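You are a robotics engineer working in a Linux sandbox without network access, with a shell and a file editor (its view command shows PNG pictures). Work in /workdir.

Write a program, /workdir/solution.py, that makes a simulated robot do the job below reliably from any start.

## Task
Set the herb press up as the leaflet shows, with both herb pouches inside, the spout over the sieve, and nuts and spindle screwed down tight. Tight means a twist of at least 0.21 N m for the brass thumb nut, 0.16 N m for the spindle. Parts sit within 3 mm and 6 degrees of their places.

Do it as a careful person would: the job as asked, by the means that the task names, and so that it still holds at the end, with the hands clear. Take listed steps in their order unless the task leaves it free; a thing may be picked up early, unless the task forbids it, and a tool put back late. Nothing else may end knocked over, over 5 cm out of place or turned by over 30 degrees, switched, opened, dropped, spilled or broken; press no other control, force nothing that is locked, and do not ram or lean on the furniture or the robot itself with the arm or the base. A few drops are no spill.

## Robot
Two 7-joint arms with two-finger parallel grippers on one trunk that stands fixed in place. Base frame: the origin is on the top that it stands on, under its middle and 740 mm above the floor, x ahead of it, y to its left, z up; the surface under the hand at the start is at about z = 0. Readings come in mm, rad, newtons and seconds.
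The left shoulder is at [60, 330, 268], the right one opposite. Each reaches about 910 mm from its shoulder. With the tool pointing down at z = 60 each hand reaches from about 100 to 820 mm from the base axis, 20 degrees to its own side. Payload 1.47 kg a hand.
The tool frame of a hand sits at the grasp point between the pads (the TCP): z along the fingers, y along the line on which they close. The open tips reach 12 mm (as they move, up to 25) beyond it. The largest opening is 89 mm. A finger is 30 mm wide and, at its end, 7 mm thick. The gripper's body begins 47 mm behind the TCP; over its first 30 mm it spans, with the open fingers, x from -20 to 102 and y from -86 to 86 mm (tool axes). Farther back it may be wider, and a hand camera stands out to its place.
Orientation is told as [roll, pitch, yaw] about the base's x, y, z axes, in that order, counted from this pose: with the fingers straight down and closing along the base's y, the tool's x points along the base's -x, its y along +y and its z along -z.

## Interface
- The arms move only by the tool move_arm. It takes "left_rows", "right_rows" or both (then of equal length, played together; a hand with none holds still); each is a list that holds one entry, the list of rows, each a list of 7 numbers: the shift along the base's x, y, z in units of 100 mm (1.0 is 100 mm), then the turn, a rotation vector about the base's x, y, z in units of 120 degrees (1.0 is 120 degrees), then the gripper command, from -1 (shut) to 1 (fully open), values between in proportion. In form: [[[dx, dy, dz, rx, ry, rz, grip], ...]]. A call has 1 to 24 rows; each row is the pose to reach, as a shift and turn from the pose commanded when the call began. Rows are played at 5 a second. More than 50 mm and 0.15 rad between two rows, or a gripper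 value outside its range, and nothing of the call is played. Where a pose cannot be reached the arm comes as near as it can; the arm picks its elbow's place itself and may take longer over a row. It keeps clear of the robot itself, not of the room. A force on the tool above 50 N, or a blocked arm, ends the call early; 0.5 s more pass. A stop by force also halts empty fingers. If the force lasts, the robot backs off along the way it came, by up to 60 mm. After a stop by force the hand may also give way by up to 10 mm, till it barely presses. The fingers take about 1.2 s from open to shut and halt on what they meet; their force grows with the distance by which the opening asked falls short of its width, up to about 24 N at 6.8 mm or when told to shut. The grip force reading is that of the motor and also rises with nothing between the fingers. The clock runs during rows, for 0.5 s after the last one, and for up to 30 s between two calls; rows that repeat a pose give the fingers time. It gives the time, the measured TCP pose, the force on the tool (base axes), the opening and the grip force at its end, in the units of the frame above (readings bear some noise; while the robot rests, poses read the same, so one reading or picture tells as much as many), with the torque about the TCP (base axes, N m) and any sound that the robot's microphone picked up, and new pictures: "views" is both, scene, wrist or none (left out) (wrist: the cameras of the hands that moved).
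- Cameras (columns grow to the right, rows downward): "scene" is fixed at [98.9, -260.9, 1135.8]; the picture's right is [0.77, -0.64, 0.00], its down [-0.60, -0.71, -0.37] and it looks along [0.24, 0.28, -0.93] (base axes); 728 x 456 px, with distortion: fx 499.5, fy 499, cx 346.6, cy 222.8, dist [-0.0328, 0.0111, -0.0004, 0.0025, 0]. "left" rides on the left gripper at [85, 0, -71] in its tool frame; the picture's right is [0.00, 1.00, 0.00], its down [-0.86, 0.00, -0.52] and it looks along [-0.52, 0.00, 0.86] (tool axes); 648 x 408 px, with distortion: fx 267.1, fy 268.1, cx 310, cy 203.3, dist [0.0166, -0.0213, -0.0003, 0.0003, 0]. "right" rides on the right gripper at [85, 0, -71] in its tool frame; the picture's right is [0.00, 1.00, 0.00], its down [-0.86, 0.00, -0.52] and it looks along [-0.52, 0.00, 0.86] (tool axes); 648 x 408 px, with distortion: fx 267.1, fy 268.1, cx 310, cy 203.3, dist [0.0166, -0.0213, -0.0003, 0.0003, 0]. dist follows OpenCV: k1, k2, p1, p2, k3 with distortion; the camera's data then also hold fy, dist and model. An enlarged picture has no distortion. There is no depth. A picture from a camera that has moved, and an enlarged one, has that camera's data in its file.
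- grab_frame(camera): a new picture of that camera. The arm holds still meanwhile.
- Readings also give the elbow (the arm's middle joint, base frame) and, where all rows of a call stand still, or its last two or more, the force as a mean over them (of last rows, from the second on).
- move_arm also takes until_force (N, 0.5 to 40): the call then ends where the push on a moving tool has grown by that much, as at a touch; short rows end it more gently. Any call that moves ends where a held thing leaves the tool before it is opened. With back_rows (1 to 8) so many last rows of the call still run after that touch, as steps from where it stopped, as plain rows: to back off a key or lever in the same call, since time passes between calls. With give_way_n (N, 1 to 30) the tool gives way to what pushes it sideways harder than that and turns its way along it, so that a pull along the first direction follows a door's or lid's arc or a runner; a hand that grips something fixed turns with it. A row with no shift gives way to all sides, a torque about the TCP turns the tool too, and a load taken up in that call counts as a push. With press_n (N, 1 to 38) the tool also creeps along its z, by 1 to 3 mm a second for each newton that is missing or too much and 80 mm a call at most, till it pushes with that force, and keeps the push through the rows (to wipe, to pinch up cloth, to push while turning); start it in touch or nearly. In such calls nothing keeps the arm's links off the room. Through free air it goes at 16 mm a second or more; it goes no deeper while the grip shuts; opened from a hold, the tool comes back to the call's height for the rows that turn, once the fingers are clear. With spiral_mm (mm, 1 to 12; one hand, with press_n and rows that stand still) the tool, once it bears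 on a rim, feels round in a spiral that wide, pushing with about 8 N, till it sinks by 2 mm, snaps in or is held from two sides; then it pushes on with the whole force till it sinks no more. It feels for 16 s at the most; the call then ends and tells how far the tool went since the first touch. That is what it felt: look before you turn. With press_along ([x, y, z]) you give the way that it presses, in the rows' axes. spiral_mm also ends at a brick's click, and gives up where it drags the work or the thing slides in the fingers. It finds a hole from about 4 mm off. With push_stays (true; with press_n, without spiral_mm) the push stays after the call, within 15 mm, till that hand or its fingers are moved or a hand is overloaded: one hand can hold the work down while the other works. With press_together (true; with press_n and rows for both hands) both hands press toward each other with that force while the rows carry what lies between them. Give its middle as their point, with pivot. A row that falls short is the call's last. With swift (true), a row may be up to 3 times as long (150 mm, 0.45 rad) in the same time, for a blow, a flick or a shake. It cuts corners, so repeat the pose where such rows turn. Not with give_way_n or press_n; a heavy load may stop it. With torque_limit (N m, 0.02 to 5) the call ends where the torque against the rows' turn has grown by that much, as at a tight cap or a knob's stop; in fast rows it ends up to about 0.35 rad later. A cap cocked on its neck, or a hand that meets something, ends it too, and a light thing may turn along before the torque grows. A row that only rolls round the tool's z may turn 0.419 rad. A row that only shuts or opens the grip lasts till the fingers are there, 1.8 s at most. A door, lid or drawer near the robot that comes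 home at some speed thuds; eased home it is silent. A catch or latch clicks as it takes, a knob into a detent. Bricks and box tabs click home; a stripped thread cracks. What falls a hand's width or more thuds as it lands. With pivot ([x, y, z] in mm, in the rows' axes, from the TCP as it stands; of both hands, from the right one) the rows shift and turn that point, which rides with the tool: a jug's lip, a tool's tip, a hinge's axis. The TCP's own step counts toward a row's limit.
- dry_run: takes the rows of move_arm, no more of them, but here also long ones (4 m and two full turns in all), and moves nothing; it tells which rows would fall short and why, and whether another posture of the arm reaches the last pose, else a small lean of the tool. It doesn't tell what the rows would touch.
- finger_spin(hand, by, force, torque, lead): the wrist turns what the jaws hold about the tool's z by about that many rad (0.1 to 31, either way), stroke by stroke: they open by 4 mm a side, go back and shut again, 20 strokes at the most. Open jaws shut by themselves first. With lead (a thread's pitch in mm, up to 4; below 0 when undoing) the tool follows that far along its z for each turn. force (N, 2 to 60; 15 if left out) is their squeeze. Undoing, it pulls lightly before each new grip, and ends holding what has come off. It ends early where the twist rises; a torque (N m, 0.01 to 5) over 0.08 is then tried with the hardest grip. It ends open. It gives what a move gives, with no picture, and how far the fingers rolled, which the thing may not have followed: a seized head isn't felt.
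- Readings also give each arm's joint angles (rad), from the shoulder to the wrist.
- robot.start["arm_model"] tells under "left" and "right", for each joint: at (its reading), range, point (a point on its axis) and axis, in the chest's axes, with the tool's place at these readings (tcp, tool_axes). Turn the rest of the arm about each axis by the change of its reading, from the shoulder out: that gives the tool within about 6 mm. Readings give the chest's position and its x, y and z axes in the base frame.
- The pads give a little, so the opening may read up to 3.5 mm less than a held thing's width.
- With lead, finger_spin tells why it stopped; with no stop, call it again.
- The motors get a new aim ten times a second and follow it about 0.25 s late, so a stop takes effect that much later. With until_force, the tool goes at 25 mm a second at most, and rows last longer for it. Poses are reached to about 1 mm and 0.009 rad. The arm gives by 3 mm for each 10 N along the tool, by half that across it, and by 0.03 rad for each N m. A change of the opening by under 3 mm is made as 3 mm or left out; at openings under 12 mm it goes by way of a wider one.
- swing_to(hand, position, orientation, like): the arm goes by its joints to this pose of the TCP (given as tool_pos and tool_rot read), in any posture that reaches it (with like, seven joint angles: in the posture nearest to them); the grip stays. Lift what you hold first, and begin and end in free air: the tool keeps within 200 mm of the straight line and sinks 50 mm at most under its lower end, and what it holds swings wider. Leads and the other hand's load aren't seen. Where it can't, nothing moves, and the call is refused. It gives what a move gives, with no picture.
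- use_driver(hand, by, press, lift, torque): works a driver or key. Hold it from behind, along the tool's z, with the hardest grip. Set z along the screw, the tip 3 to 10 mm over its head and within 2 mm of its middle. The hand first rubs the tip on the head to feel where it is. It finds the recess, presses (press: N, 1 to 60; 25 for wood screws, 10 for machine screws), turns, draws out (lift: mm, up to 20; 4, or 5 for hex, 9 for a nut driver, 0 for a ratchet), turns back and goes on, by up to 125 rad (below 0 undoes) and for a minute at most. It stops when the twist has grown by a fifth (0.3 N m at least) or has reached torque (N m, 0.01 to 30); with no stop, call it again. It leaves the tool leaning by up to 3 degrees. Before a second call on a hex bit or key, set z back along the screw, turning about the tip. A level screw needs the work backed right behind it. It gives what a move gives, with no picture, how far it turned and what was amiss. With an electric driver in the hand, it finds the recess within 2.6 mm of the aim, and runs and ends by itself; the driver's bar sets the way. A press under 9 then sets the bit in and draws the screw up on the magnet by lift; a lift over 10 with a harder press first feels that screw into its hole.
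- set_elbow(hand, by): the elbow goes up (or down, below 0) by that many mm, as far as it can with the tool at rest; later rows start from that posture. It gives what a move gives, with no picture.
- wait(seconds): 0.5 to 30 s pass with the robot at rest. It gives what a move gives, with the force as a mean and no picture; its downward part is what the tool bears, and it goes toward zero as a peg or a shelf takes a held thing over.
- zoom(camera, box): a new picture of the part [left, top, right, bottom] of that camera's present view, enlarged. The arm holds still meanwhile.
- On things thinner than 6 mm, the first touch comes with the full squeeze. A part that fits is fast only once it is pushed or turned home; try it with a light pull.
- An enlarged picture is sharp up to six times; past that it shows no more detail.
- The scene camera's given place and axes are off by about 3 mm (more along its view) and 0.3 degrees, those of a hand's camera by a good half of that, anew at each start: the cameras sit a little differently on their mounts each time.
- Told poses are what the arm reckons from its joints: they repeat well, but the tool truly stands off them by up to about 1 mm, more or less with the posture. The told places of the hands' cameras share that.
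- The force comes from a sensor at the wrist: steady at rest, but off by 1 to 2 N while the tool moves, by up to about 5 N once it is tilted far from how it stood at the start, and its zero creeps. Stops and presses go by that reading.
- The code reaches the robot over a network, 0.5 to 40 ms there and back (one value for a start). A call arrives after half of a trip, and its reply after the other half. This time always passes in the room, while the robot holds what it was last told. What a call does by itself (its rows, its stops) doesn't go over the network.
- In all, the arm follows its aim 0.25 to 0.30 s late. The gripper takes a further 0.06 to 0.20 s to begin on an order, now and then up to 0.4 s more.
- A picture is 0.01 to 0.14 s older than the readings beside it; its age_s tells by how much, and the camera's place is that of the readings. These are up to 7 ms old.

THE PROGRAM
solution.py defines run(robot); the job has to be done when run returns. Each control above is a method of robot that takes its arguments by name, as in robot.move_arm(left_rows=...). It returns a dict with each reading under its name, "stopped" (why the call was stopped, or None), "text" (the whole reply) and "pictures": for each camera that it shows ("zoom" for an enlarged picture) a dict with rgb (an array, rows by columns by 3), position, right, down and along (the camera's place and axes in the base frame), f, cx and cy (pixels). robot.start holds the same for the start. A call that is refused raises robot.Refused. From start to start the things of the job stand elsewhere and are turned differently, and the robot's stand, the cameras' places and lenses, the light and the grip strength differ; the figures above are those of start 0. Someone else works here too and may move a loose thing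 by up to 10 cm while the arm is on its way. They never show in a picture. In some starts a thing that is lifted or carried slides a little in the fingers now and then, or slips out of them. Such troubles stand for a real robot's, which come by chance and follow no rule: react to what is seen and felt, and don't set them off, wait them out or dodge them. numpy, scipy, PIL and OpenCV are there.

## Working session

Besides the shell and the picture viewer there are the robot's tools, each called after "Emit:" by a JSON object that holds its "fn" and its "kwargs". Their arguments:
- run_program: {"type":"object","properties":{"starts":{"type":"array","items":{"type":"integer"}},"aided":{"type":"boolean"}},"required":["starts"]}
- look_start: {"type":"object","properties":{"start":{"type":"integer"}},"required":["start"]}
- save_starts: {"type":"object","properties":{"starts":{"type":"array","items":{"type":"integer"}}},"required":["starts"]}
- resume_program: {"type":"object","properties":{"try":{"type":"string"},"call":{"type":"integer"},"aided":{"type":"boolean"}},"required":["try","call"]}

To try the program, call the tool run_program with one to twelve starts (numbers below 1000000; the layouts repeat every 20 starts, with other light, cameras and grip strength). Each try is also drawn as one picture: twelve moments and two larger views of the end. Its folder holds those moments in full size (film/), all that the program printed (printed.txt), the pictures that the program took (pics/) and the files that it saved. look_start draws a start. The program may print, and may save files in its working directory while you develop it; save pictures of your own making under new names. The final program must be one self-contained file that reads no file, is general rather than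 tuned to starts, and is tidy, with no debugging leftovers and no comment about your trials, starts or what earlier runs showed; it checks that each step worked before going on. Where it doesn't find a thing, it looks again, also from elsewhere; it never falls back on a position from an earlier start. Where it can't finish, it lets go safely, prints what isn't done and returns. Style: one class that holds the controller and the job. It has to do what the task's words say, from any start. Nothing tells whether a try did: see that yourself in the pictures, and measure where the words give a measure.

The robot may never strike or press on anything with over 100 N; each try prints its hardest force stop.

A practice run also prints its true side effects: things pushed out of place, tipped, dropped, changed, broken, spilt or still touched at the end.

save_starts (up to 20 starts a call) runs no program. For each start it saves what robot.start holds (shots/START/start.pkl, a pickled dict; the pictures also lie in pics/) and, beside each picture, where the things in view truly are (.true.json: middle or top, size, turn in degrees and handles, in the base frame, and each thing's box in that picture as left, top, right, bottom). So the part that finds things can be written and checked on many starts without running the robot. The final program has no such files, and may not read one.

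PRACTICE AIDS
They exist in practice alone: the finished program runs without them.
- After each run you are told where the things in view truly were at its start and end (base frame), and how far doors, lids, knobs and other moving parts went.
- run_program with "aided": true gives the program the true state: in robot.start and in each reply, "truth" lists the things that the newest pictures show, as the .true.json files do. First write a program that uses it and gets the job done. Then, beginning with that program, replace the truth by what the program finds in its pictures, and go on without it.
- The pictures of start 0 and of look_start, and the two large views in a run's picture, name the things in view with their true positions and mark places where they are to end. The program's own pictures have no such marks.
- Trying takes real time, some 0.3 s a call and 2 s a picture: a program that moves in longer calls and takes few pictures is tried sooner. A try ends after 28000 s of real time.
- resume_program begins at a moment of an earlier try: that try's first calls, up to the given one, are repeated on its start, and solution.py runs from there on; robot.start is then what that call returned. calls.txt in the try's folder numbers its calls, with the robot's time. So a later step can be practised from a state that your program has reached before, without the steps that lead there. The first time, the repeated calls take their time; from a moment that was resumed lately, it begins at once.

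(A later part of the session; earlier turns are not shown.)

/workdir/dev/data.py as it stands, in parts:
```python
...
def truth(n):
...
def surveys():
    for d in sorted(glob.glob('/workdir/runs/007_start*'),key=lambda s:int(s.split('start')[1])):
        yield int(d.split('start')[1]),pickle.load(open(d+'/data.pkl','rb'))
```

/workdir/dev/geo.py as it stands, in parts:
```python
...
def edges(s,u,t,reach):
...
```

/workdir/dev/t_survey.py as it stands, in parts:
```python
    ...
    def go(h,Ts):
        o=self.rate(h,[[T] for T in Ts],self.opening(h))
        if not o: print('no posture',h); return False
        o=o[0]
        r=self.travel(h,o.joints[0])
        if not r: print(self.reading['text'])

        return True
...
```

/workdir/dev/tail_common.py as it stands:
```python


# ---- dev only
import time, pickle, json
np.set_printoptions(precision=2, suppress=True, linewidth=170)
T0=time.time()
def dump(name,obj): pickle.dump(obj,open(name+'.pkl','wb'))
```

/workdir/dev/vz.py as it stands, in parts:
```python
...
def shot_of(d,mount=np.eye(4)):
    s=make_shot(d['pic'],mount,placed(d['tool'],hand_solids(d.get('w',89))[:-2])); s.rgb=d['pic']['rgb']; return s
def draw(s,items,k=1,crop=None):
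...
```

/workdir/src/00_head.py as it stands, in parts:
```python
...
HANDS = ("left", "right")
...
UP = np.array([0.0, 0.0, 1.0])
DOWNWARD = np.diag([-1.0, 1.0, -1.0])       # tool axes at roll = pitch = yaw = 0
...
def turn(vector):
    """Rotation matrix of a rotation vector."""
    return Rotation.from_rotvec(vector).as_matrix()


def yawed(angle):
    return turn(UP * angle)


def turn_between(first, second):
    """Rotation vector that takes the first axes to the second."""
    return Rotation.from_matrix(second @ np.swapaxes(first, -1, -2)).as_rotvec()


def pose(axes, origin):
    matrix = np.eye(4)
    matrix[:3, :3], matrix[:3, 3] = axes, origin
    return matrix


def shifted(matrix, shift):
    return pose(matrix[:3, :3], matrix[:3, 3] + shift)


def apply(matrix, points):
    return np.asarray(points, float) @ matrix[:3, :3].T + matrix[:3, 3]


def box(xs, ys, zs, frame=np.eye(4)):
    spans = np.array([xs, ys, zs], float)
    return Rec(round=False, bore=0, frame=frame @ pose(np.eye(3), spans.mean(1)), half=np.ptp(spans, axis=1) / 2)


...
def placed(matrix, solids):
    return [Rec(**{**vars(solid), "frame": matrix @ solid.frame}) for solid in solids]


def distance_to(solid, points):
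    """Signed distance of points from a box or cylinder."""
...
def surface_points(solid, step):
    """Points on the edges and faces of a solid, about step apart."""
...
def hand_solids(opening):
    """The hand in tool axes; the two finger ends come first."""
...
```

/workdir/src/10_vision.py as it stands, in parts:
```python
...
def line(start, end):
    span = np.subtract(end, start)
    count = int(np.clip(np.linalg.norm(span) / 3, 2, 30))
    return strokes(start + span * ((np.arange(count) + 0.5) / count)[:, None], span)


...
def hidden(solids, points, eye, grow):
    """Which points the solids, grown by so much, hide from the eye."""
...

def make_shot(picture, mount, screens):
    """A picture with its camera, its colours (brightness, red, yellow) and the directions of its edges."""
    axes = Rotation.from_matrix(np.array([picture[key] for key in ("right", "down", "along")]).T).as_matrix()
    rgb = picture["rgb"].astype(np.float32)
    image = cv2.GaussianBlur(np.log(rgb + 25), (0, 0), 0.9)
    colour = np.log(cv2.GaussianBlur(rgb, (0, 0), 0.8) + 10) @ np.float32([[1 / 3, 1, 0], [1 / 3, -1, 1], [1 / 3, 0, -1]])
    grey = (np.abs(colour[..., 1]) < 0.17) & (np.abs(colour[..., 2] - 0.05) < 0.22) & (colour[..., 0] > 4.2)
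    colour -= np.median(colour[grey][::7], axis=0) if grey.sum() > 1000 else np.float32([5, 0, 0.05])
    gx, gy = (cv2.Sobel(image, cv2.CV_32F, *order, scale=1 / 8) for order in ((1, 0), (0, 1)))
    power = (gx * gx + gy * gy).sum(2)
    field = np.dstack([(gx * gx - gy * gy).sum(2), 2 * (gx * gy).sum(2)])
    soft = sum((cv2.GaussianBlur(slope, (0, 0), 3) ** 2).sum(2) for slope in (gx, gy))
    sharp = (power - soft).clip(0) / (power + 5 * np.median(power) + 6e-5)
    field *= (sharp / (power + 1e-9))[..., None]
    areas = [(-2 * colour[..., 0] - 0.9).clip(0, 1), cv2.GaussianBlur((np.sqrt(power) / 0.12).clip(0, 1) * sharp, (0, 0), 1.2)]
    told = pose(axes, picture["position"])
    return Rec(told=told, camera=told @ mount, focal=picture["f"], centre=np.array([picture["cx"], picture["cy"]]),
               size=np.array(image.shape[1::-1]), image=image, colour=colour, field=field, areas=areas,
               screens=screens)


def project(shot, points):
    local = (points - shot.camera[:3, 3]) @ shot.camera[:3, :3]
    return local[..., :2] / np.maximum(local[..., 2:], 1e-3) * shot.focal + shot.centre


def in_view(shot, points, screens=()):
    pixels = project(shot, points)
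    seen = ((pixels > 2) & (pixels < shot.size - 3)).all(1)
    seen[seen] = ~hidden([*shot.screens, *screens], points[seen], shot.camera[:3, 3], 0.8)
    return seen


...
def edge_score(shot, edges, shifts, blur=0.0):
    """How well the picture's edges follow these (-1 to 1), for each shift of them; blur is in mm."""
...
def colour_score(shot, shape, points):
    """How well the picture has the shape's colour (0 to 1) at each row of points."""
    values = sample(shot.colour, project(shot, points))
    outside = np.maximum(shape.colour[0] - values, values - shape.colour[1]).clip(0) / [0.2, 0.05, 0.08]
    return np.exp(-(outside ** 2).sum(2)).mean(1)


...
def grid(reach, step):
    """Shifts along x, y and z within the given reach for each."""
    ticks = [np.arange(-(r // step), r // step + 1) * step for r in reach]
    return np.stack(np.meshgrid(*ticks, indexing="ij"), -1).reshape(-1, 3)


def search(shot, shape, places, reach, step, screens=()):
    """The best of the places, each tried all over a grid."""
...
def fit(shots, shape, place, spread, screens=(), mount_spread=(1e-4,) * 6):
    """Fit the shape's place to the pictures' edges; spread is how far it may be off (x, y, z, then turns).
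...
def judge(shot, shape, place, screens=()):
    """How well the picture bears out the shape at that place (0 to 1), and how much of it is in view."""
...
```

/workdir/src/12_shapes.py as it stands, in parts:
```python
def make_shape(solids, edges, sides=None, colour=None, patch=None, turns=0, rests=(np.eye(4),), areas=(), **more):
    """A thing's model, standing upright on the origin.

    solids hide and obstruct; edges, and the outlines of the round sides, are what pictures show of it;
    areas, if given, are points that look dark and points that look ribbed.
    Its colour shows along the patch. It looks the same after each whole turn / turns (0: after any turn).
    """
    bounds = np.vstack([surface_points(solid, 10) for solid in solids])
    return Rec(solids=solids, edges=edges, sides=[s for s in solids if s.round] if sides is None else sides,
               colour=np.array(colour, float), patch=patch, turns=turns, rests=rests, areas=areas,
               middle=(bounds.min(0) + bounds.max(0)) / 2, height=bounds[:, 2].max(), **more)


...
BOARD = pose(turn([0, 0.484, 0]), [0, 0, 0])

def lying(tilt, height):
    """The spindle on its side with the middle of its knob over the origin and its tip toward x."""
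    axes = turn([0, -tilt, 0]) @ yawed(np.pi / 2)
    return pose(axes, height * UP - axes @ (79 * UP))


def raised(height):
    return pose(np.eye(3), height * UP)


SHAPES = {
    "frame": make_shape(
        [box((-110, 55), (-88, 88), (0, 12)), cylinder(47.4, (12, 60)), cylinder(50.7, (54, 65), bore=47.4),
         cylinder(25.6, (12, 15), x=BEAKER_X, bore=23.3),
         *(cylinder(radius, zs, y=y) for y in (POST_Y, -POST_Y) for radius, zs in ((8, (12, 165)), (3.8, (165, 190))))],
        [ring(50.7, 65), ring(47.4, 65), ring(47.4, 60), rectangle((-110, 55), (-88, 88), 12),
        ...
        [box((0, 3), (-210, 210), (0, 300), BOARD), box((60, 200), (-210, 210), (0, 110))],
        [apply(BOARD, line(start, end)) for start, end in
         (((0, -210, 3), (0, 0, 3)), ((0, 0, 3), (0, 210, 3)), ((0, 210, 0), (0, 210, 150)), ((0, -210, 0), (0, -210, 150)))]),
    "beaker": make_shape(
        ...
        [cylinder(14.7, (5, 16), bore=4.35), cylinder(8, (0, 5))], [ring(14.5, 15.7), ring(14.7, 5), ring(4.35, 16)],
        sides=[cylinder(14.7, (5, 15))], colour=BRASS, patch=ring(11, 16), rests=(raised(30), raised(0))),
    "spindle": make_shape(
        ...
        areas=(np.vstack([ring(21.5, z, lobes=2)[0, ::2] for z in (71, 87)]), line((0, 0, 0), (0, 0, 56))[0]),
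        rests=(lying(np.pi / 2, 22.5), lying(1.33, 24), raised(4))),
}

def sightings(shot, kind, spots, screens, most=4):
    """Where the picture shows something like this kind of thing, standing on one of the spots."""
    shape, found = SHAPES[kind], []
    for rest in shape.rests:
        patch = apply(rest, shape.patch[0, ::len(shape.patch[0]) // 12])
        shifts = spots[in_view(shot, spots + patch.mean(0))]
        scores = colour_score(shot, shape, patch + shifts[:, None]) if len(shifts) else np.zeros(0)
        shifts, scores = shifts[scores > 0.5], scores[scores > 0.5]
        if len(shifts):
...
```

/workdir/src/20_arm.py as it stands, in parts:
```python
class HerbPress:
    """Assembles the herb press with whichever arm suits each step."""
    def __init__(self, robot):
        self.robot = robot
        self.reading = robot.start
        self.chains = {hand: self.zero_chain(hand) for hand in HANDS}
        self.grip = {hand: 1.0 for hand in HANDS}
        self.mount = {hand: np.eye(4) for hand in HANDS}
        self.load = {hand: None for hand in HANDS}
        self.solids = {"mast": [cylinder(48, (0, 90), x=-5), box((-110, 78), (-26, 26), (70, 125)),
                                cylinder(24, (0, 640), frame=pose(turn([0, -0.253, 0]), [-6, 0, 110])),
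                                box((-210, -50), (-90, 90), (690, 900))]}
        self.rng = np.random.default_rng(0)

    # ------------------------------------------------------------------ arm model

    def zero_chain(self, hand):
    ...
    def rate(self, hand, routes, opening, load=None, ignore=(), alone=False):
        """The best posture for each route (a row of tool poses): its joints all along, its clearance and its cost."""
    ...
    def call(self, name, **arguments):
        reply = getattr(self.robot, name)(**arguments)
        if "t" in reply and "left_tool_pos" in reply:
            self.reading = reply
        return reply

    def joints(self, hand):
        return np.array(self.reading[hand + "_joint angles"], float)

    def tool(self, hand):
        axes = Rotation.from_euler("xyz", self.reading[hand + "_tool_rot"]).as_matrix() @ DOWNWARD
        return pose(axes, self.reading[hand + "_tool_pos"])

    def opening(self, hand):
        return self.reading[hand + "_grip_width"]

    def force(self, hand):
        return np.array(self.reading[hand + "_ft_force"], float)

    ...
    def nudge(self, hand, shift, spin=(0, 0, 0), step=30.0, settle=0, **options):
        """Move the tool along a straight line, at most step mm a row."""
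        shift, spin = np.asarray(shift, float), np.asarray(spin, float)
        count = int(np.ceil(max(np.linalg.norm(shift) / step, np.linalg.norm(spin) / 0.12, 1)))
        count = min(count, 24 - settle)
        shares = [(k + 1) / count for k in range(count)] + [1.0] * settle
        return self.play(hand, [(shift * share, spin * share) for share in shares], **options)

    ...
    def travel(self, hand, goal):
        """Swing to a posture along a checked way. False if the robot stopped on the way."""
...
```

View /workdir/dev/a.png

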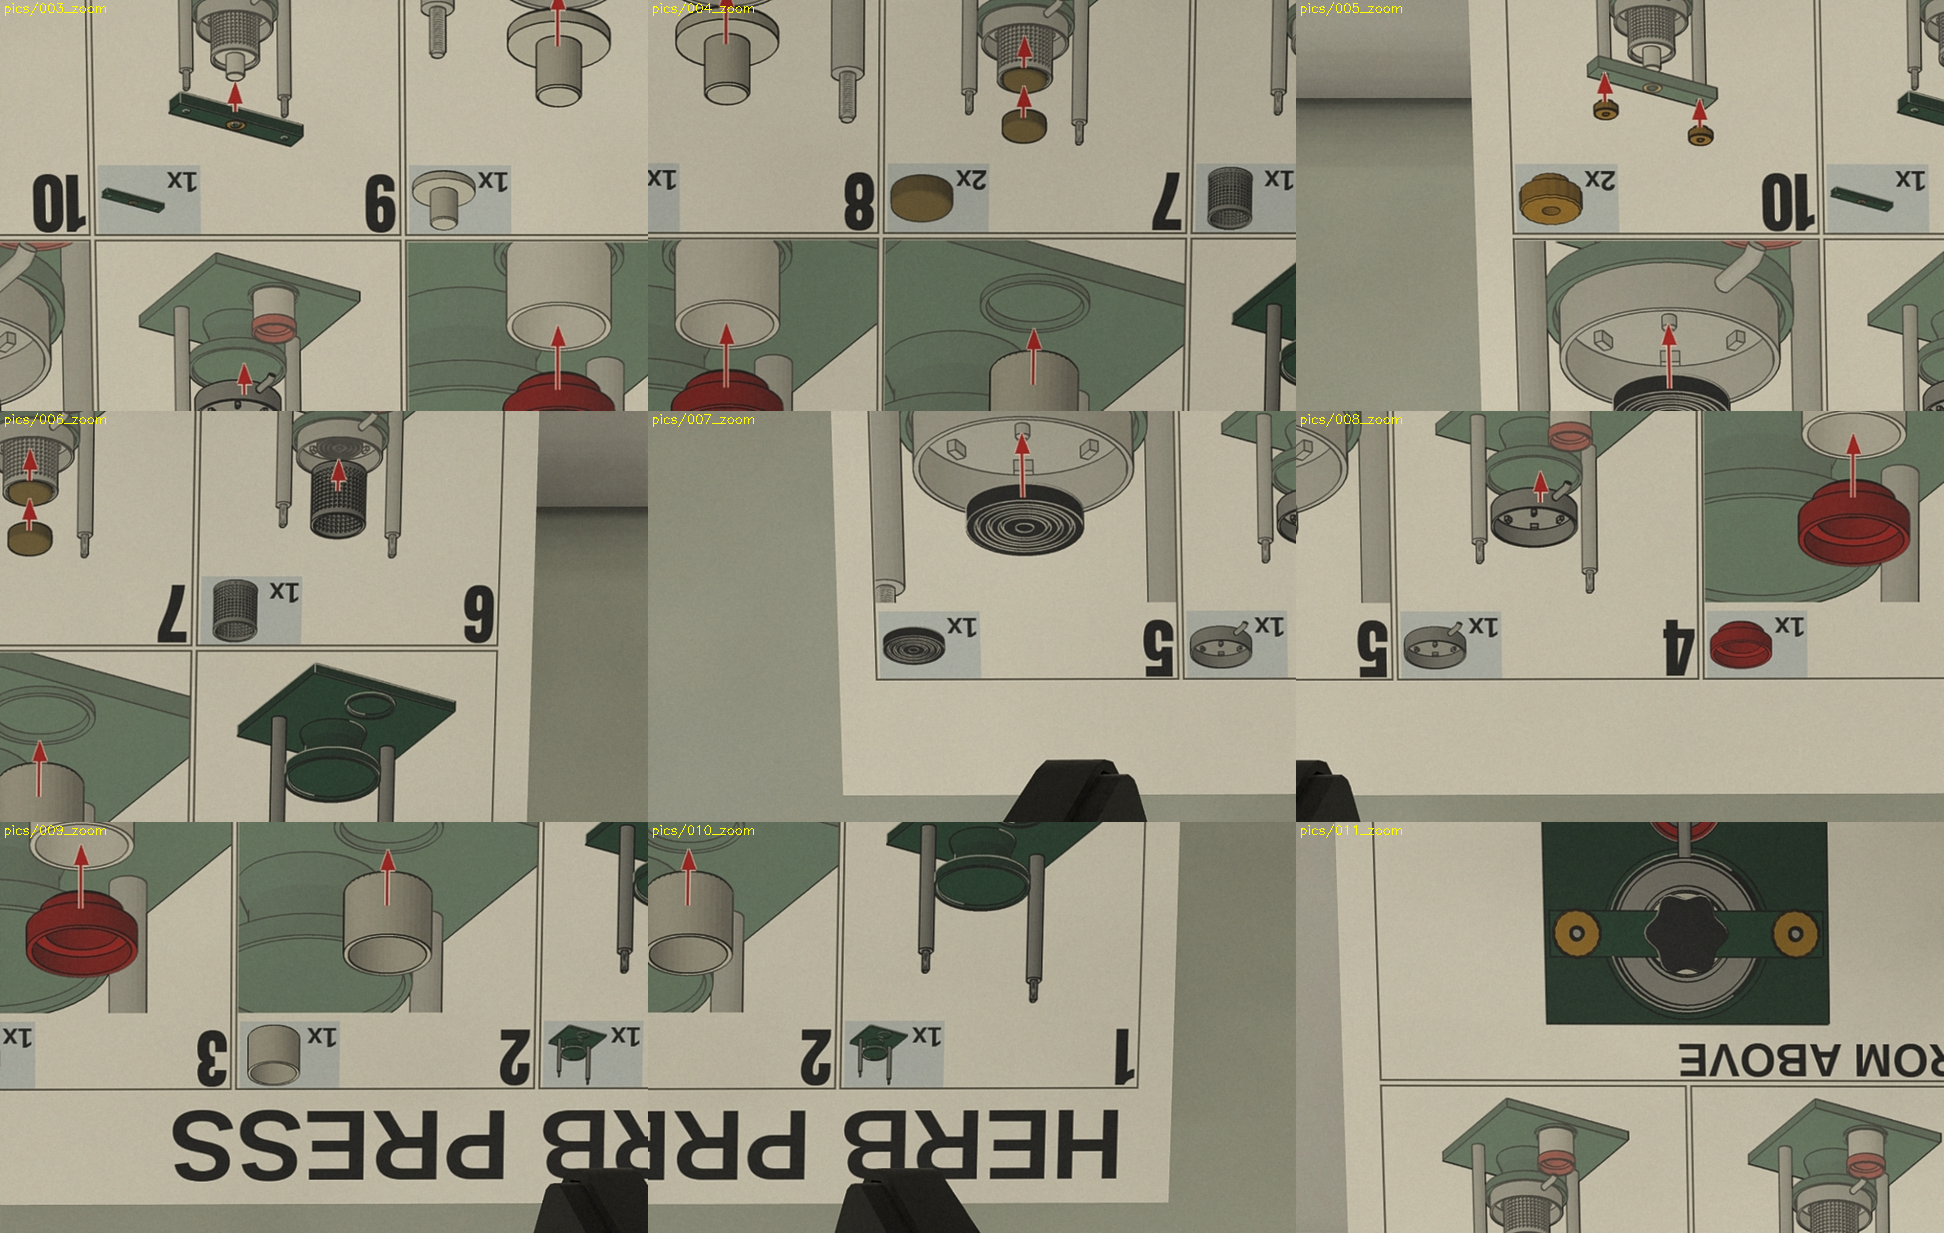

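```bash
cd /workdir; cat > dev/t_nudge.py <<'EOF'
def run(robot):
    self=HerbPress(robot)
    cx,cy=[t for t in robot.start['truth'] if t['name']=='press frame'][0]['centre'][:2]
    F=pose(np.eye(3),[cx+27.5,cy,0])
    self.solids['frame']=placed(F,SHAPES['frame'].solids)
    h='right'
    o=self.rate(h,[[pose(yawed(a)@DOWNWARD,[cx+27.5,cy,235])] for a in (-.3,0,.3)],89)[0]
    self.travel(h,o.joints[0]); self.call('wait',seconds=0.5)
    data=[]; cmd=np.zeros(3); t0=self.tool(h)[:3,3]
    def snap(tag):
        p=self.call('zoom',camera=h,box=[190,60,430,212])['pictures']['zoom']
        data.append(dict(pic=p,tool=self.tool(h),cmd=cmd.copy()))
        print(tag,'cmd',cmd,'read',self.tool(h)[:3,3]-t0,'cam',np.array(p['position'])-data[0]['pic']['position'],self.reading[h+'_tool_rot'],self.force(h))
    snap('0')
    for d in [(.3,0,0)]*5+[(-.3,0,0)]*3+[(0,.3,0)]*5+[(0,-.3,0)]*3:
        self.nudge(h,d,settle=1); cmd+=d; snap('n')
    for d in [(0,0,20),(0,0,-20),(.3,0,0),(0,0,20),(0,0,-20),(0,.3,0),(0,0,20),(0,0,-20)]:
        self.nudge(h,d,settle=1,**(dict(until_force=4) if d[2]<0 else {})); cmd+=d
        if d[2]<0: snap('z')
    print(self.reading['text'])
    dump('data',data)
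EOF
cat src/00_head.py src/10_vision.py src/12_shapes.py src/20_arm.py dev/tail_common.py dev/t_nudge.py > solution.py
```

```text
(no output)
```

Emit:
{"fn": "run_program", "kwargs": {"starts": [0], "aided": true}}

```text
start 0: the program ran to its end; ended at 28 s after 46 calls; force stops 0; side effects: none; picture: runs/008_start0/film.png
truly, at the start (base frame, mm): white beaker middle [112.0, 159.0, 18.0], turned -20.0 degrees; red sieve middle [225.0, 249.0, 11.0], turned 23.0 degrees; drip pan middle [423.0, 173.0, 12.0], turned 94.0 degrees; drain disc middle [538.0, 318.0, 5.0], turned 109.0 degrees; perforated sleeve middle [607.0, 117.0, 31.0], turned -89.0 degrees; herb pouch middle [401.0, 357.0, 10.0], turned 32.0 degrees; herb pouch middle [533.0, 46.0, 10.0], turned -164.0 degrees; white plunger middle [89.0, -164.0, 18.0], turned 125.0 degrees; green crossbar middle [363.0, -290.0, 8.0], turned 53.0 degrees; brass thumb nut middle [486.0, -245.0, 38.0], turned 90.0 degrees; brass thumb nut middle [486.0, -295.0, 38.0], turned 90.0 degrees; spindle middle [500.0, -27.0, 23.0], turned -57.0 degrees; press frame middle [369.0, -60.0, 95.0], turned -90.0 degrees; press leaflet middle [637.0, -318.0, 133.0], turned -92.0 degrees
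truly, at the end (base frame, mm): white beaker middle [112.0, 159.0, 18.0], turned -20.0 degrees; red sieve middle [225.0, 249.0, 11.0], turned 23.0 degrees; drip pan middle [423.0, 173.0, 12.0], turned 94.0 degrees; drain disc middle [538.0, 318.0, 5.0], turned 109.0 degrees; perforated sleeve middle [607.0, 117.0, 31.0], turned -89.0 degrees; herb pouch middle [401.0, 357.0, 10.0], turned 32.0 degrees; herb pouch middle [533.0, 46.0, 10.0], turned -164.0 degrees; white plunger middle [89.0, -164.0, 18.0], turned 125.0 degrees; green crossbar middle [363.0, -290.0, 8.0], turned 53.0 degrees; brass thumb nut middle [486.0, -245.0, 38.0], turned 90.0 degrees; brass thumb nut middle [486.0, -295.0, 38.0], turned 90.0 degrees; spindle middle [500.0, -27.0, 23.0], turned -57.0 degrees; press frame middle [369.0, -60.0, 95.0], turned -90.0 degrees; press leaflet middle [637.0, -318.0, 133.0], turned -92.0 degrees
 -0.3 -0.3]
n cmd [0.9 0.  0. ] read [0. 0. 0.] cam [ 0.  -0.1  0. ] [-0.003, 0.002, -0.302] [-0.1  0.  -0.3]
n cmd [1.2 0.  0. ] read [ 1.6  0.1 -0.2] cam [1.8 0.2 0. ] [-0.003, 0.002, -0.304] [ 0.6  0.  -0.4]
n cmd [1.5 0.  0. ] read [ 1.5  0.1 -0.2] cam [ 1.6  0.3 -0.1] [-0.003, 0.002, -0.302] [ 0.2  0.  -0.4]
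n cmd [1.2 0.  0. ] read [ 1.5  0.1 -0.2] cam [ 1.6  0.3 -0.1] [-0.003, 0.002, -0.302] [ 0.6  0.  -0.2]
n cmd [0.9 0.  0. ] read [-0.1  0.  -0.2] cam [-0.1  0.1 -0.3] [-0.003, 0.002, -0.302] [ 0.   0.  -0.1]
n cmd [0.6 0.  0. ] read [ 0.   0.  -0.2] cam [ 0.   0.1 -0.2] [-0.003, 0.002, -0.302] [ 0.   0.1 -0.2]
n cmd [0.6 0.3 0. ] read [ 0.   0.  -0.2] cam [ 0.   0.1 -0.2] [-0.003, 0.002, -0.302] [ 0.3 -0.1 -0.1]
n cmd [0.6 0.6 0. ] read [ 0.6  1.  -0.3] cam [ 0.7  0.8 -0.3] [-0.003, 0.002, -0.302] [ 0.2 -0.1 -0.3]
n cmd [0.6 0.9 0. ] read [ 0.6  0.9 -0.4] cam [ 0.6  0.8 -0.3] [-0.003, 0.002, -0.302] [ 0.2 -0.1 -0.4]
n cmd [0.6 1.2 0. ] read [-0.2  1.3 -0.2] cam [-0.2  1.3  0. ] [-0.003, 0.002, -0.302] [-0.2  0.4 -0.5]
n cmd [0.6 1.5 0. ] read [-0.2  1.3 -0.2] cam [-0.1  1.3  0. ] [-0.003, 0.002, -0.302] [-0.1  0.4 -0.3]
n cmd [0.6 1.2 0. ] read [-0.2  1.3 -0.2] cam [-0.1  1.3  0. ] [-0.003, 0.002, -0.302] [-0.2  0.3 -0.4]
n cmd [0.6 0.9 0. ] read [-0.2  1.3 -0.2] cam [-0.1  1.3  0. ] [-0.003, 0.002, -0.302] [-0.1  0.4 -0.6]
n cmd [0.6 0.6 0. ] read [ 0.9  0.9 -0.4] cam [ 0.7  0.6 -0.2] [-0.003, 0.002, -0.304] [ 0.2  0.1 -0.5]
z cmd [0.6 0.6 0. ] read [ 0.   0.  -0.3] cam [-0.1 -0.1 -0.3] [0.0, 0.0, -0.302] [-0.1 -0.3 -0.3]
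z cmd [0.9 0.6 0. ] read [0.9 0.4 0.3] cam [0.5 0.2 0. ] [0.0, 0.0, -0.302] [ 0.2 -0.4 -0.2]
z cmd [0.9 0.9 0. ] read [ 0.2  1.  -0.1] cam [ 0.3  0.9 -0.1] [0.0, 0.0, -0.302] [ 0.2  0.  -0.4]
t: 28.2
left_tool_pos: [333.4, 206.3, 367.7]
left_tool_rot: [0.0, 0.0, 0.0]
left_ft_force: [-0.1, 0.0, 0.0]
left_moment: [0.01, -0.01, 0.0]
left_grip_width: 88.9
left_finger_force: 0.2
left_joint angles: [0.77, -0.613, -0.232, 2.169, -0.133, 1.571, -2.562]
left_elbow: [-23.2, 427.2, 536.9]
right_tool_pos: [397.1, -59.1, 234.9]
right_tool_rot: [0.0, 0.0, -0.302]
right_ft_force: [0.2, 0.0, -0.4]
right_moment: [0.02, 0.02, 0.01]
right_grip_width: 88.9
right_finger_force: 0.0
right_joint angles: [0.689, -0.126, -0.012, 2.159, -0.002, 1.108, -2.161]
right_elbow: [72.1, -321.0, 564.8]
right joints allow a turn about the tool's z of: [5.236, -0.873]
chest position: [-0.1, 0.1, 268.1]
chest axes: [[1.0, 0.0, 0.0], [0.0, 1.0, 0.0], [0.0, 0.0, 1.0]]
```

```bash
cd /workdir; cat > dev/an1.py <<'EOF'
exec(open('/workdir/dev/vz.py').read())
D=pickle.load(open('runs/008_start0/data.pkl','rb'))
F=pose(np.eye(3),[396.5,-60,0]); sh=SHAPES['frame']
s=shot_of(D[0]); F=search(s,sh,[F],(6,6,0),1.5); F=fit([s],sh,F,(3,3,3,.01,.01,.01))
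print(F,judge(s,sh,F))
for d in D:
    s=shot_of(d); s.camera=shot_of(D[0]).camera.copy() if d is D[0] else c0.copy()
    c0=s.camera
    P=fit([s],sh,F,(3,3,1,.003,.003,.003))
    # true camera motion relative to the frame; tool point
    M=F@np.linalg.inv(P)
    tcp=D[0]['tool'][:3,3]
    print('cmd',d['cmd'],'read',d['tool'][:3,3]-tcp,'seen tcp',apply(M,tcp)-tcp,'seen at z100',apply(M,tcp-[0,0,135])-tcp+[0,0,135],np.degrees(turn_between(np.eye(3),M[:3,:3])))
EOF
python dev/an1.py
```

```text
[[  1.    -0.    -0.01 395.8 ]
 [  0.     1.     0.   -59.41]
 [  0.01  -0.     1.     0.5 ]
 [  0.     0.     0.     1.  ]] (0.6141447233820817, np.float64(0.6693657219973009))
cmd [0. 0. 0.] read [0. 0. 0.] seen tcp [ 0.04 -0.09  0.05] seen at z100 [-0.   -0.01  0.05] [0.04 0.02 0.01]
cmd [0.3 0.  0. ] read [0. 0. 0.] seen tcp [ 0.   -0.09  0.05] seen at z100 [-0.03 -0.01  0.05] [0.03 0.01 0.02]
cmd [0.6 0.  0. ] read [0. 0. 0.] seen tcp [ 0.02 -0.09  0.04] seen at z100 [-0.02 -0.02  0.04] [0.03 0.02 0.01]
cmd [0.9 0.  0. ] read [0. 0. 0.] seen tcp [-0.01 -0.06  0.04] seen at z100 [-0.03 -0.    0.04] [0.03 0.01 0.02]
cmd [1.2 0.  0. ] read [ 1.6  0.1 -0.2] seen tcp [ 0.24 -0.41  0.73] seen at z100 [ 0.47 -0.6   0.73] [-0.08 -0.1  -0.07]
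cmd [1.5 0.  0. ] read [ 1.5  0.1 -0.2] seen tcp [ 0.29 -0.41  1.52] seen at z100 [ 0.29 -0.41  1.52] [ 0.    0.   -0.09]
cmd [1.2 0.  0. ] read [ 1.5  0.1 -0.2] seen tcp [ 0.3  -0.37  1.37] seen at z100 [ 0.31 -0.41  1.37] [-0.02 -0.   -0.09]
cmd [0.9 0.  0. ] read [-0.1  0.  -0.2] seen tcp [-0.12 -0.09 -0.08] seen at z100 [-0.15 -0.02 -0.08] [0.03 0.01 0.02]
cmd [0.6 0.  0. ] read [ 0.   0.  -0.2] seen tcp [-0.02 -0.14  0.01] seen at z100 [-0.06 -0.02  0.01] [0.05 0.02 0.02]
cmd [0.6 0.3 0. ] read [ 0.   0.  -0.2] seen tcp [-0.04 -0.09 -0.04] seen at z100 [-0.05 -0.02 -0.04] [0.03 0.01 0.02]
cmd [0.6 0.6 0. ] read [ 0.6  1.  -0.3] seen tcp [ 0.64  0.72 -0.11] seen at z100 [ 0.64  0.76 -0.11] [ 0.01 -0.    0.02]
cmd [0.6 0.9 0. ] read [ 0.6  0.9 -0.4] seen tcp [ 0.56  0.69 -0.12] seen at z100 [ 0.57  0.72 -0.12] [ 0.01 -0.    0.02]
cmd [0.6 1.2 0. ] read [-0.2  1.3 -0.2] seen tcp [-0.2   1.34 -0.3 ] seen at z100 [-0.2   1.32 -0.3 ] [-0.01 -0.    0.03]
cmd [0.6 1.5 0. ] read [-0.2  1.3 -0.2] seen tcp [-0.17  1.33 -0.25] seen at z100 [-0.15  1.31 -0.25] [-0.01 -0.01  0.02]
cmd [0.6 1.2 0. ] read [-0.2  1.3 -0.2] seen tcp [-0.1   1.29 -0.24] seen at z100 [-0.13  1.31 -0.24] [0.01 0.01 0.01]
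cmd [0.6 0.9 0. ] read [-0.2  1.3 -0.2] seen tcp [-0.09  1.29 -0.29] seen at z100 [-0.11  1.28 -0.29] [-0.    0.01  0.01]
cmd [0.6 0.6 0. ] read [ 0.9  0.9 -0.4] seen tcp [ 0.65  0.61 -0.21] seen at z100 [ 0.65  0.68 -0.21] [0.03 0.   0.01]
cmd [0.6 0.6 0. ] read [ 0.   0.  -0.3] seen tcp [ 0.41  0.07 -0.15] seen at z100 [ 0.64  0.34 -0.15] [ 0.12 -0.1  -0.04]
cmd [0.9 0.6 0. ] read [0.9 0.4 0.3] seen tcp [0.39 0.42 0.74] seen at z100 [0.46 0.29 0.74] [-0.05 -0.03 -0.09]
cmd [0.9 0.9 0. ] read [ 0.2  1.  -0.1] seen tcp [-0.36  0.97  0.58] seen at z100 [-0.22  0.87  0.58] [-0.04 -0.06 -0.11]
```

```bash
cd /workdir; python - <<'EOF'
import re
s=open('src/12_shapes.py').read()
s=s.replace('''def make_shape(solids, edges, sides=None, colour=None, patch=None, turns=0, rests=(np.eye(4),), areas=(), **more):
    """A thing's model, standing upright on the origin.

    solids hide and obstruct; edges, and the outlines of the round sides, are what pictures show of it;
    areas, if given, are points that look dark and points that look ribbed.
    Its colour shows along the patch. It looks the same after each whole turn / turns (0: after any turn).
    """
    bounds = np.vstack([surface_points(solid, 10) for solid in solids])
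    return Rec(solids=solids, edges=edges, sides=[s for s in solids if s.round] if sides is None else sides,
               colour=np.array(colour, float), patch=patch, turns=turns, rests=rests, areas=areas,
               middle=(bounds.min(0) + bounds.max(0)) / 2, height=bounds[:, 2].max(), **more)
''','''def make_shape(solids, edges, sides=None, colour=None, patch=None, turns=0, rests=(np.eye(4),), perches=(),
               areas=(), middle=None):
    """A thing's model, standing upright on the origin.

    solids hide and obstruct; edges, and the outlines of the round sides, are what pictures show of it;
    areas, if given, are points that look dark and points that look ribbed.
    Its colour shows along the patch. It looks the same after each whole turn / turns (0: after any turn).
    rests are the ways it lies on the bench, perches those on the wooden block.
    """
    bounds = np.vstack([surface_points(solid, 10) for solid in solids])
    return Rec(solids=solids, edges=edges, sides=[s for s in solids if s.round] if sides is None else sides,
               colour=np.array(colour, float), patch=patch, turns=turns, rests=rests, perches=perches, areas=areas,
               middle=(bounds.min(0) + bounds.max(0)) / 2 if middle is None else middle, bounds=bounds)
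''')
s=s.replace('''        [apply(BOARD, line(start, end)) for start, end in
         (((0, -210, 3), (0, 0, 3)), ((0, 0, 3), (0, 210, 3)), ((0, 210, 0), (0, 210, 150)), ((0, -210, 0), (0, -210, 150)))]),''',
'''        [apply(BOARD, line((0, y0, z0), (0, y1, z1))) for y0, z0, y1, z1 in
         ((-210, 3.5, 0, 3.5), (0, 3.5, 210, 3.5), (-210, 3, -210, 150), (210, 3, 210, 150),
          (-84, 14, -84, 85), (-157, 14, -157, 85), (-84, 85, -157, 85))]),''')
s=s.replace("rests=(raised(30), raised(0))),","perches=(raised(30),)),")
s=s.replace("rests=(lying(np.pi / 2, 22.5), lying(1.33, 24), raised(4))),","rests=(lying(np.pi / 2, 22.5),), perches=(raised(4),), middle=79 * UP),")
i=s.index('def sightings')
s=s[:i]+'''def sightings(shot, kind, rest, spots, screens, most=4):
    """Where the picture shows something like this kind of thing, resting so on one of the spots."""
    shape, found, upright = SHAPES[kind], [], rest[2, 2] > 0.9
    patch = apply(rest, shape.patch[0, ::len(shape.patch[0]) // 12])
    spots = spots[in_view(shot, spots + patch.mean(0))]
    for points, least in ((patch[::3], 0.2), (patch, 0.5)):
        scores = colour_score(shot, shape, points + spots[:, None]) if len(spots) else np.zeros(0)
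        spots, scores = spots[scores > least], scores[scores > least]
    if len(spots) and upright:
        rims = edge_score(shot, apply(rest, shape.edges[0][:, ::2]), spots, 1.2)
        spots, scores = spots[rims > 0.15], (scores + rims)[rims > 0.15]
    for _ in range(most):
        if not len(spots):
            break
        gaps = np.linalg.norm(spots - spots[scores.argmax()], axis=1)
        spot = spots[(gaps < 22) & (scores > scores.max() - 0.12)].mean(0)
        spots, scores = spots[gaps > 30], scores[gaps > 30]
        if not in_view(shot, patch + spot, screens).any():
            continue
        near = [solid for solid in screens if hidden([solid], spot[None], shot.camera[:3, 3], 130)[0]]
        place = shifted(rest, spot)
        if shape.turns:
            angles = np.arange(0, 2 * np.pi / (6 if upright and kind == "spindle" else shape.turns), 0.09)
            reach = 3 if upright else 12
            place = search(shot, shape, [pose(yawed(a), spot) @ rest for a in angles], (reach, reach, 0), 3,
                           near if shape.areas else ())
        place = search(shot, shape, [place], (6, 6, 0), 1.5, near)
        tilt = 0.1 if kind == "spindle" else 0.002
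        place = fit([shot], shape, place, (5, 5, 0.7, tilt, tilt, 0.1 if shape.turns else 1e-4), near)
        score, share = judge(shot, shape, place, near)
        tint = colour_score(shot, shape, apply(place, shape.patch[:1]))[0]
        if share > 0.5:
            found.append(Rec(kind=kind, place=place, eye=shot.camera[:3, 3],
                             score=score * min(1, 0.5 + 0.7 * tint) * (0.6 + 0.4 * share)))
    return found


def overlaps(sighting, kind, place):
    """Whether the sighting lay, as its camera saw it, mostly on a thing of that kind at that place."""
    rays = apply(sighting.place, SHAPES[sighting.kind].patch[0]) - sighting.eye
    ground = sighting.eye - rays * sighting.eye[2] / rays[:, 2:]
    solids = [Rec(**{**vars(solid), "bore": 0}) for solid in placed(place, SHAPES[kind].solids)]
    return hidden(solids, ground, sighting.eye, 3).mean() > 0.5


def kind_of(name):
    return name.split()[0]


'''
open('src/12_shapes.py','w').write(s)
s=open('src/10_vision.py').read()
s=s.replace('''    return Rec(told=told, camera''','''    return Rec(told=told, camera''')
open('src/10_vision.py','w').write(s)
EOF
cat > src/30_survey.py <<'EOF'

    # ------------------------------------------------------------------ looking

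    def note(self, name, place):
        self.places[name] = place
        self.solids[name] = placed(place, SHAPES[kind_of(name)].solids)

    def forget(self, name):
        self.places.pop(name, None)
        self.solids.pop(name, None)

    def screens(self, *but):
        """All known solids but those of the named things."""
        return [solid for name, solids in self.solids.items() if name not in but for solid in solids]

    def snap(self, hand, window):
        """A shot of that window of the hand camera's view."""
        picture = self.call("zoom", camera=hand, box=[round(float(v)) for v in window])["pictures"]["zoom"]
        shot = make_shot(picture, self.mount[hand])
        shot.hand, shot.tool = hand, shot.told @ np.linalg.inv(self.lens[hand].seat)
        shot.screens = placed(shot.tool, hand_solids(self.opening(hand))[:-2])
        return shot

    def look(self, hand, points, margin=14):
        """A shot that is filled by the points, with a margin in mm."""
        lens = self.lens[hand]
        view = Rec(camera=self.tool(hand) @ lens.seat, focal=lens.focal, centre=lens.centre)
        pixels = project(view, (points[:, None] + margin * np.vstack([np.eye(3), -np.eye(3)])).reshape(-1, 3))
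        low, high = pixels.min(0).clip(0, lens.size), pixels.max(0).clip(0, lens.size)
        size = lens.size * np.clip(((high - low) / lens.size).max(), 0.25, 1)
        corner = ((low + high - size) / 2).clip(0, lens.size - size)
        return self.snap(hand, [*corner, *(corner + size)])

    def overview(self, hand, y, near, jitter=0.0):
        """Two wide shots from high above, of the bench near the robot or of its far part."""
        x, z, pitch = (320, 350, 0.55) if near else (360, 380, 0.0)
        origin = np.array([x, y, z]) + jitter * self.rng.uniform(-1, 1, 3) * [1, 1, 0]
        routes = [[pose(yawed(a) @ turn([0, pitch, 0]) @ DOWNWARD, origin)] for a in np.linspace(-0.45, 0.45, 7)]
        self.solids["anything"] = [box((100, 700), (-700, 700), (0, 165))]
        options = self.rate(hand, routes, self.opening(hand), alone=True)
        arrived = bool(options) and self.go(hand, options[0].joints)
        del self.solids["anything"]
        if not arrived:
            return []
        width, height = self.lens[hand].size
        return [self.snap(hand, [left * width, 0, (left + 0.57) * width, 0.64 * height]) for left in (0, 0.43)]

    def overviews(self, jitter=0.0):
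        sides = {"right": -230, "left": self.places["frame"][1, 3] + 270}
        return [shot for near in (False, True) for hand in sides for shot in self.overview(hand, sides[hand], near, jitter)]

    def find(self, shots, names, least=0.5):
        """Find the named things in the shots, the surest first. Gives the names that are still missing."""
        for name in names:
            self.forget(name)
        screens, bench = self.screens(), grid((380, 720, 0), 3) + [380, 40, 0]
        block = bench[distance_to(self.solids["block"][0], bench) < 1] if "block" in self.solids else bench[:0]
        for solid in screens:
            bench = bench[distance_to(solid, bench + 5 * UP) > 10]
        found = [sighting for kind in dict.fromkeys(map(kind_of, names))
                 for rests, spots in ((SHAPES[kind].rests, bench), (SHAPES[kind].perches, block))
                 for rest in rests for shot in shots for sighting in sightings(shot, kind, rest, spots, screens)]
        missing = list(names)
        while found := [s for s in found if s.score > least and s.kind in map(kind_of, missing)]:
            best = max(found, key=lambda sighting: sighting.score)
            name = next(name for name in missing if kind_of(name) == best.kind)
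            self.note(name, best.place)
            self.trace("found", name, best.place[:3, 3], round(best.score, 2))
            missing.remove(name)
            found = [s for s in found if s is not best and not overlaps(s, best.kind, best.place)]
        return missing

    def find_leaflet(self, shots):
        """The leaflet leans at the back, to the right of the press. False if no shot shows it."""
        shape, guess, results = SHAPES["leaflet"], apply(self.places["frame"], (150, -270, 0)), []
        screens = self.screens("leaflet")
        for shot in shots:
            if in_view(shot, guess[None]).all():
                place = search(shot, shape, [pose(yawed(a), guess) for a in np.arange(-0.14, 0.15, 0.02)],
                               (60, 90, 0), 3, screens)
                place = fit([shot], shape, place, (4, 4, 0.5, 0.002, 0.002, 0.03), screens)
                score, share = judge(shot, shape, place, screens)
                results.append((score * min(1, 2 * share), place))
        score, place = max(results, key=lambda result: result[0], default=(0, None))
        self.trace("leaflet", score, place)
        if score > 0.5:
            self.note("leaflet", place)
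        return score > 0.5

    def calibrate(self, hand):
        """Learn the camera's seat on the hand from shots of the frame with the wrist rolled three ways."""
        frame, shape = self.places["frame"], SHAPES["frame"]
        routes = [[frame @ pose(yawed(a) @ DOWNWARD, (-15, 0, 250))] for a in np.arange(0, 6.2, 0.8)]
        options = self.rate(hand, routes, self.opening(hand), alone=True)
        require(options, f"the {hand} arm cannot reach the press")
        joints, shots = options[0].joints[0].copy(), []
        for roll in np.array([2.1, 0, -2.1]) * np.sign(self.joints(hand)[6]):
            joints[6] = roll
            require(self.go(hand, joints[None]), f"the {hand} arm was stopped over the press")
            shots.append(self.look(hand, apply(frame, shape.bounds[shape.bounds[:, 2] < 70]), 4))
        screens = self.screens("frame")
        for shot in shots:
            seen = search(shot, shape, [frame], (7.5, 7.5, 0), 1.5, screens)
            shot.seen = fit([shot], shape, seen, (4, 4, 2, 0.01, 0.01, 0.02), screens)
        self.trace('calib', [s.seen[:3, 3] for s in shots])
        self.keep('calib_' + hand, shots, frame)
EOF
cat > dev/ev_survey.py <<'EOF'
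import sys,time,pickle,glob
sys.path.insert(0,'/workdir/dev')
for f in ('00_head','10_vision','12_shapes'): exec(open(f'/workdir/src/{f}.py').read())
exec(open('/workdir/src/20_arm.py').read()+open('/workdir/src/30_survey.py').read())
np.set_printoptions(precision=2,suppress=True,linewidth=170)
from data import *
PARTS=("beaker","sieve","pan","disc","sleeve","pouch 1","pouch 2","plunger","crossbar","nut 1","nut 2","spindle")
class R: pass
for n,D in surveys():
    if len(sys.argv)>1 and str(n) not in sys.argv[1].split(','): continue
    r=R(); r.start=pickle.load(open(f'/workdir/runs/007_start{n}/start.pkl','rb'))
    self=HerbPress(r); log={}
    self.trace=lambda *a: log.__setitem__(a[1] if a[0]=='found' else a[0],a[-1] if a[0]=='found' else round(a[1],2))
    S=[]
    for d in D:
        s=make_shot(d['pic'],np.eye(4)); s.screens=placed(d['tool'],hand_solids(89)[:-2]); s.hand=d['hand']; S.append(s)
    t0=time.time()
    m=self.find(S[2:4],['frame']); F=self.places['frame']
    self.solids['room']=placed(F,ROOM)
    self.find_leaflet(S); t1=time.time()
    m+=self.find(S,['block']); m+=self.find(S,PARTS)
    T=truth(n); f=[t for t in T if t['kind']=='frame'][0]['c']; T.append(dict(kind='block',c=f+[89.5,-290,0]))
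    out=[]
    for name,P in self.places.items():
        k=kind_of(name); c=apply(P,[96 if k=='leaflet' else 0,0,44 if k=='spindle' else 0])
        e=min(np.linalg.norm(c[:2]-t['c'][:2]) for t in T if t['kind']==k)
        out.append(f"{name[:4]} {log[name]:.2f}/{e:.0f}"+('!!' if e>7 else ''))
    print(n,'missing',m,round(t1-t0),round(time.time()-t0),' '.join(out),flush=True)
EOF
python - <<'EOF'
s=open('/workdir/src/10_vision.py').read()
s=s.replace("def make_shot(picture, mount, screens):","def make_shot(picture, mount):")
s=s.replace('''    axes = Rotation.from_matrix(np.array([picture[key] for key in ("right", "down", "along")]).T).as_matrix()
    rgb =''','''    rgb =''')
s=s.replace("    told = pose(axes, picture[\"position\"])\n","    told = camera_pose(picture)\n")
s=s.replace('''areas=areas,
               screens=screens)''','''areas=areas)''')
s=s.replace('''def make_shot(''','''def camera_pose(picture):
    axes = np.array([picture[key] for key in ("right", "down", "along")]).T
    return pose(Rotation.from_matrix(axes).as_matrix(), picture["position"])


def make_shot(''')
open('/workdir/src/10_vision.py','w').write(s)
s=open('/workdir/dev/vz.py').read()
s=s.replace("s=make_shot(d['pic'],mount,placed(d['tool'],hand_solids(d.get('w',89))[:-2]));","s=make_shot(d['pic'],mount); s.screens=placed(d['tool'],hand_solids(d.get('w',89))[:-2]);")
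open('/workdir/dev/vz.py','w').write(s)
s=open('/workdir/src/12_shapes.py').read()
s=s.replace('''

def lying(''','''
# What to keep clear of, from the press: the back wall, the left wall, the display stand and its steps.
ROOM = [box((353, 900), (-2000, 2000), (0, 2000)), box((-2000, 900), (600, 1200), (0, 2000)),
        box((-130, 110), (-1500, -488), (0, 22)), box((80, 110), (-1500, -488), (0, 90)),
        box((-130, 110), (-1500, -545), (0, 160))]


def lying(''',1)
open('/workdir/src/12_shapes.py','w').write(s)
s=open('/workdir/src/20_arm.py').read()
s=s.replace('''        self.load = {hand: None for hand in HANDS}
''','''        self.load = {hand: None for hand in HANDS}
        self.aim = {hand: self.tool(hand) for hand in HANDS}
        self.lens = {hand: Rec(seat=np.linalg.inv(self.tool(hand)) @ camera_pose(picture), focal=picture["f"],
                               centre=np.array([picture["cx"], picture["cy"]]),
                               size=np.array(picture["rgb"].shape[1::-1]))
                     for hand, picture in robot.start["pictures"].items() if hand in HANDS}
        self.places = {}
''')
open('/workdir/src/20_arm.py','w').write(s)
EOF
sed -i 's/    self.solids\[.room.\]=placed(F,ROOM)/    self.solids["room"]=placed(F,ROOM); self.solids["col"]=[cylinder(62,(0,300),60,y) for y in (330,-330)]/' dev/ev_survey.py
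export OMP_NUM_THREADS=1 OPENBLAS_NUM_THREADS=1; (python dev/ev_survey.py 0,1,2,3,4,6 & python dev/ev_survey.py 8,9,11,12,16,17; wait) 2>&1
```

```text
8 missing [] 2 27 fram 0.82/1 leaf 0.82/3 bloc 0.85/3 beak 0.92/1 cros 0.89/2 disc 0.87/1 plun 0.87/2 pouc 0.87/1 spin 0.87/1 pouc 0.86/1 nut  0.85/1 nut  0.84/1 pan 0.81/2 slee 0.78/2 siev 0.73/1
0 missing [] 2 28 fram 0.79/2 leaf 0.92/0 bloc 0.81/0 beak 0.93/2 cros 0.92/0 pouc 0.89/3 plun 0.87/3 disc 0.86/2 spin 0.85/2 pouc 0.84/1 nut  0.83/1 nut  0.83/0 siev 0.83/2 slee 0.73/4 pan 0.69/2
9 missing [] 1 23 fram 0.64/2 leaf 0.86/2 bloc 0.84/1 beak 0.87/4 nut  0.87/2 pouc 0.85/3 plun 0.85/4 disc 0.84/4 pouc 0.83/4 nut  0.83/2 cros 0.83/4 slee 0.82/4 siev 0.77/3 pan 0.75/2 spin 0.70/1
1 missing [] 2 25 fram 0.75/2 leaf 0.92/1 bloc 0.85/1 cros 0.88/1 beak 0.87/2 disc 0.86/2 pouc 0.86/1 nut  0.86/1 pouc 0.85/0 plun 0.84/1 nut  0.84/1 siev 0.76/2 spin 0.75/0 slee 0.75/2 pan 0.68/4
11 missing [] 1 26 fram 0.70/2 leaf 0.88/2 bloc 0.88/2 beak 0.90/2 disc 0.87/2 pouc 0.87/1 plun 0.85/3 cros 0.83/2 nut  0.83/3 nut  0.82/3 pouc 0.82/4 siev 0.76/2 slee 0.76/2 pan 0.76/2 spin 0.75/4
2 missing [] 2 27 fram 0.76/0 leaf 0.76/3 bloc 0.81/2 beak 0.94/1 plun 0.94/2 disc 0.85/3 pouc 0.85/2 cros 0.85/2 pouc 0.83/0 nut  0.83/2 nut  0.83/2 spin 0.81/5 siev 0.77/1 slee 0.66/1 pan 0.63/1
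12 missing [] 2 26 fram 0.77/2 leaf 0.90/1 bloc 0.55/2 cros 0.93/2 plun 0.91/2 pouc 0.89/3 disc 0.88/2 pouc 0.85/3 beak 0.84/3 nut  0.83/1 nut  0.79/1 siev 0.76/3 pan 0.75/2 slee 0.73/2 spin 0.54/76!!
3 missing [] 2 23 fram 0.64/4 leaf 0.93/3 bloc 0.68/100!! cros 0.91/2 beak 0.89/1 spin 0.87/1 pouc 0.84/2 pouc 0.84/3 nut  0.82/2 siev 0.81/2 nut  0.81/2 plun 0.80/2 disc 0.79/1 slee 0.77/2 pan 0.75/2
4 missing [] 1 24 fram 0.77/2 leaf 0.92/1 bloc 0.82/2 cros 0.91/2 beak 0.88/6 pouc 0.86/3 pouc 0.86/5 plun 0.85/2 nut  0.80/2 nut  0.79/9!! siev 0.79/4 disc 0.76/5 pan 0.72/4 spin 0.71/4 slee 0.61/3
16 missing [] 2 26 fram 0.77/2 leaf 0.91/3 bloc 0.82/2 plun 0.92/2 cros 0.91/2 beak 0.88/2 pouc 0.86/3 pouc 0.85/1 nut  0.85/2 nut  0.83/2 disc 0.78/1 pan 0.76/3 spin 0.74/3 siev 0.73/3 slee 0.67/3
17 missing [] 1 24 fram 0.80/4 leaf 0.91/3 bloc 0.86/2 beak 0.91/1 pouc 0.87/4 pouc 0.86/2 disc 0.85/3 cros 0.85/3 nut  0.85/2 nut  0.84/2 plun 0.80/1 spin 0.77/2 pan 0.76/1 siev 0.76/6 slee 0.71/0
6 missing [] 2 28 fram 0.74/3 leaf 0.91/2 bloc 0.79/2 slee 0.92/2 beak 0.90/1 pouc 0.87/0 plun 0.86/3 cros 0.85/3 pouc 0.82/3 disc 0.78/3 nut  0.78/3 nut  0.77/2 pan 0.74/1 siev 0.70/2 spin 0.69/1
```

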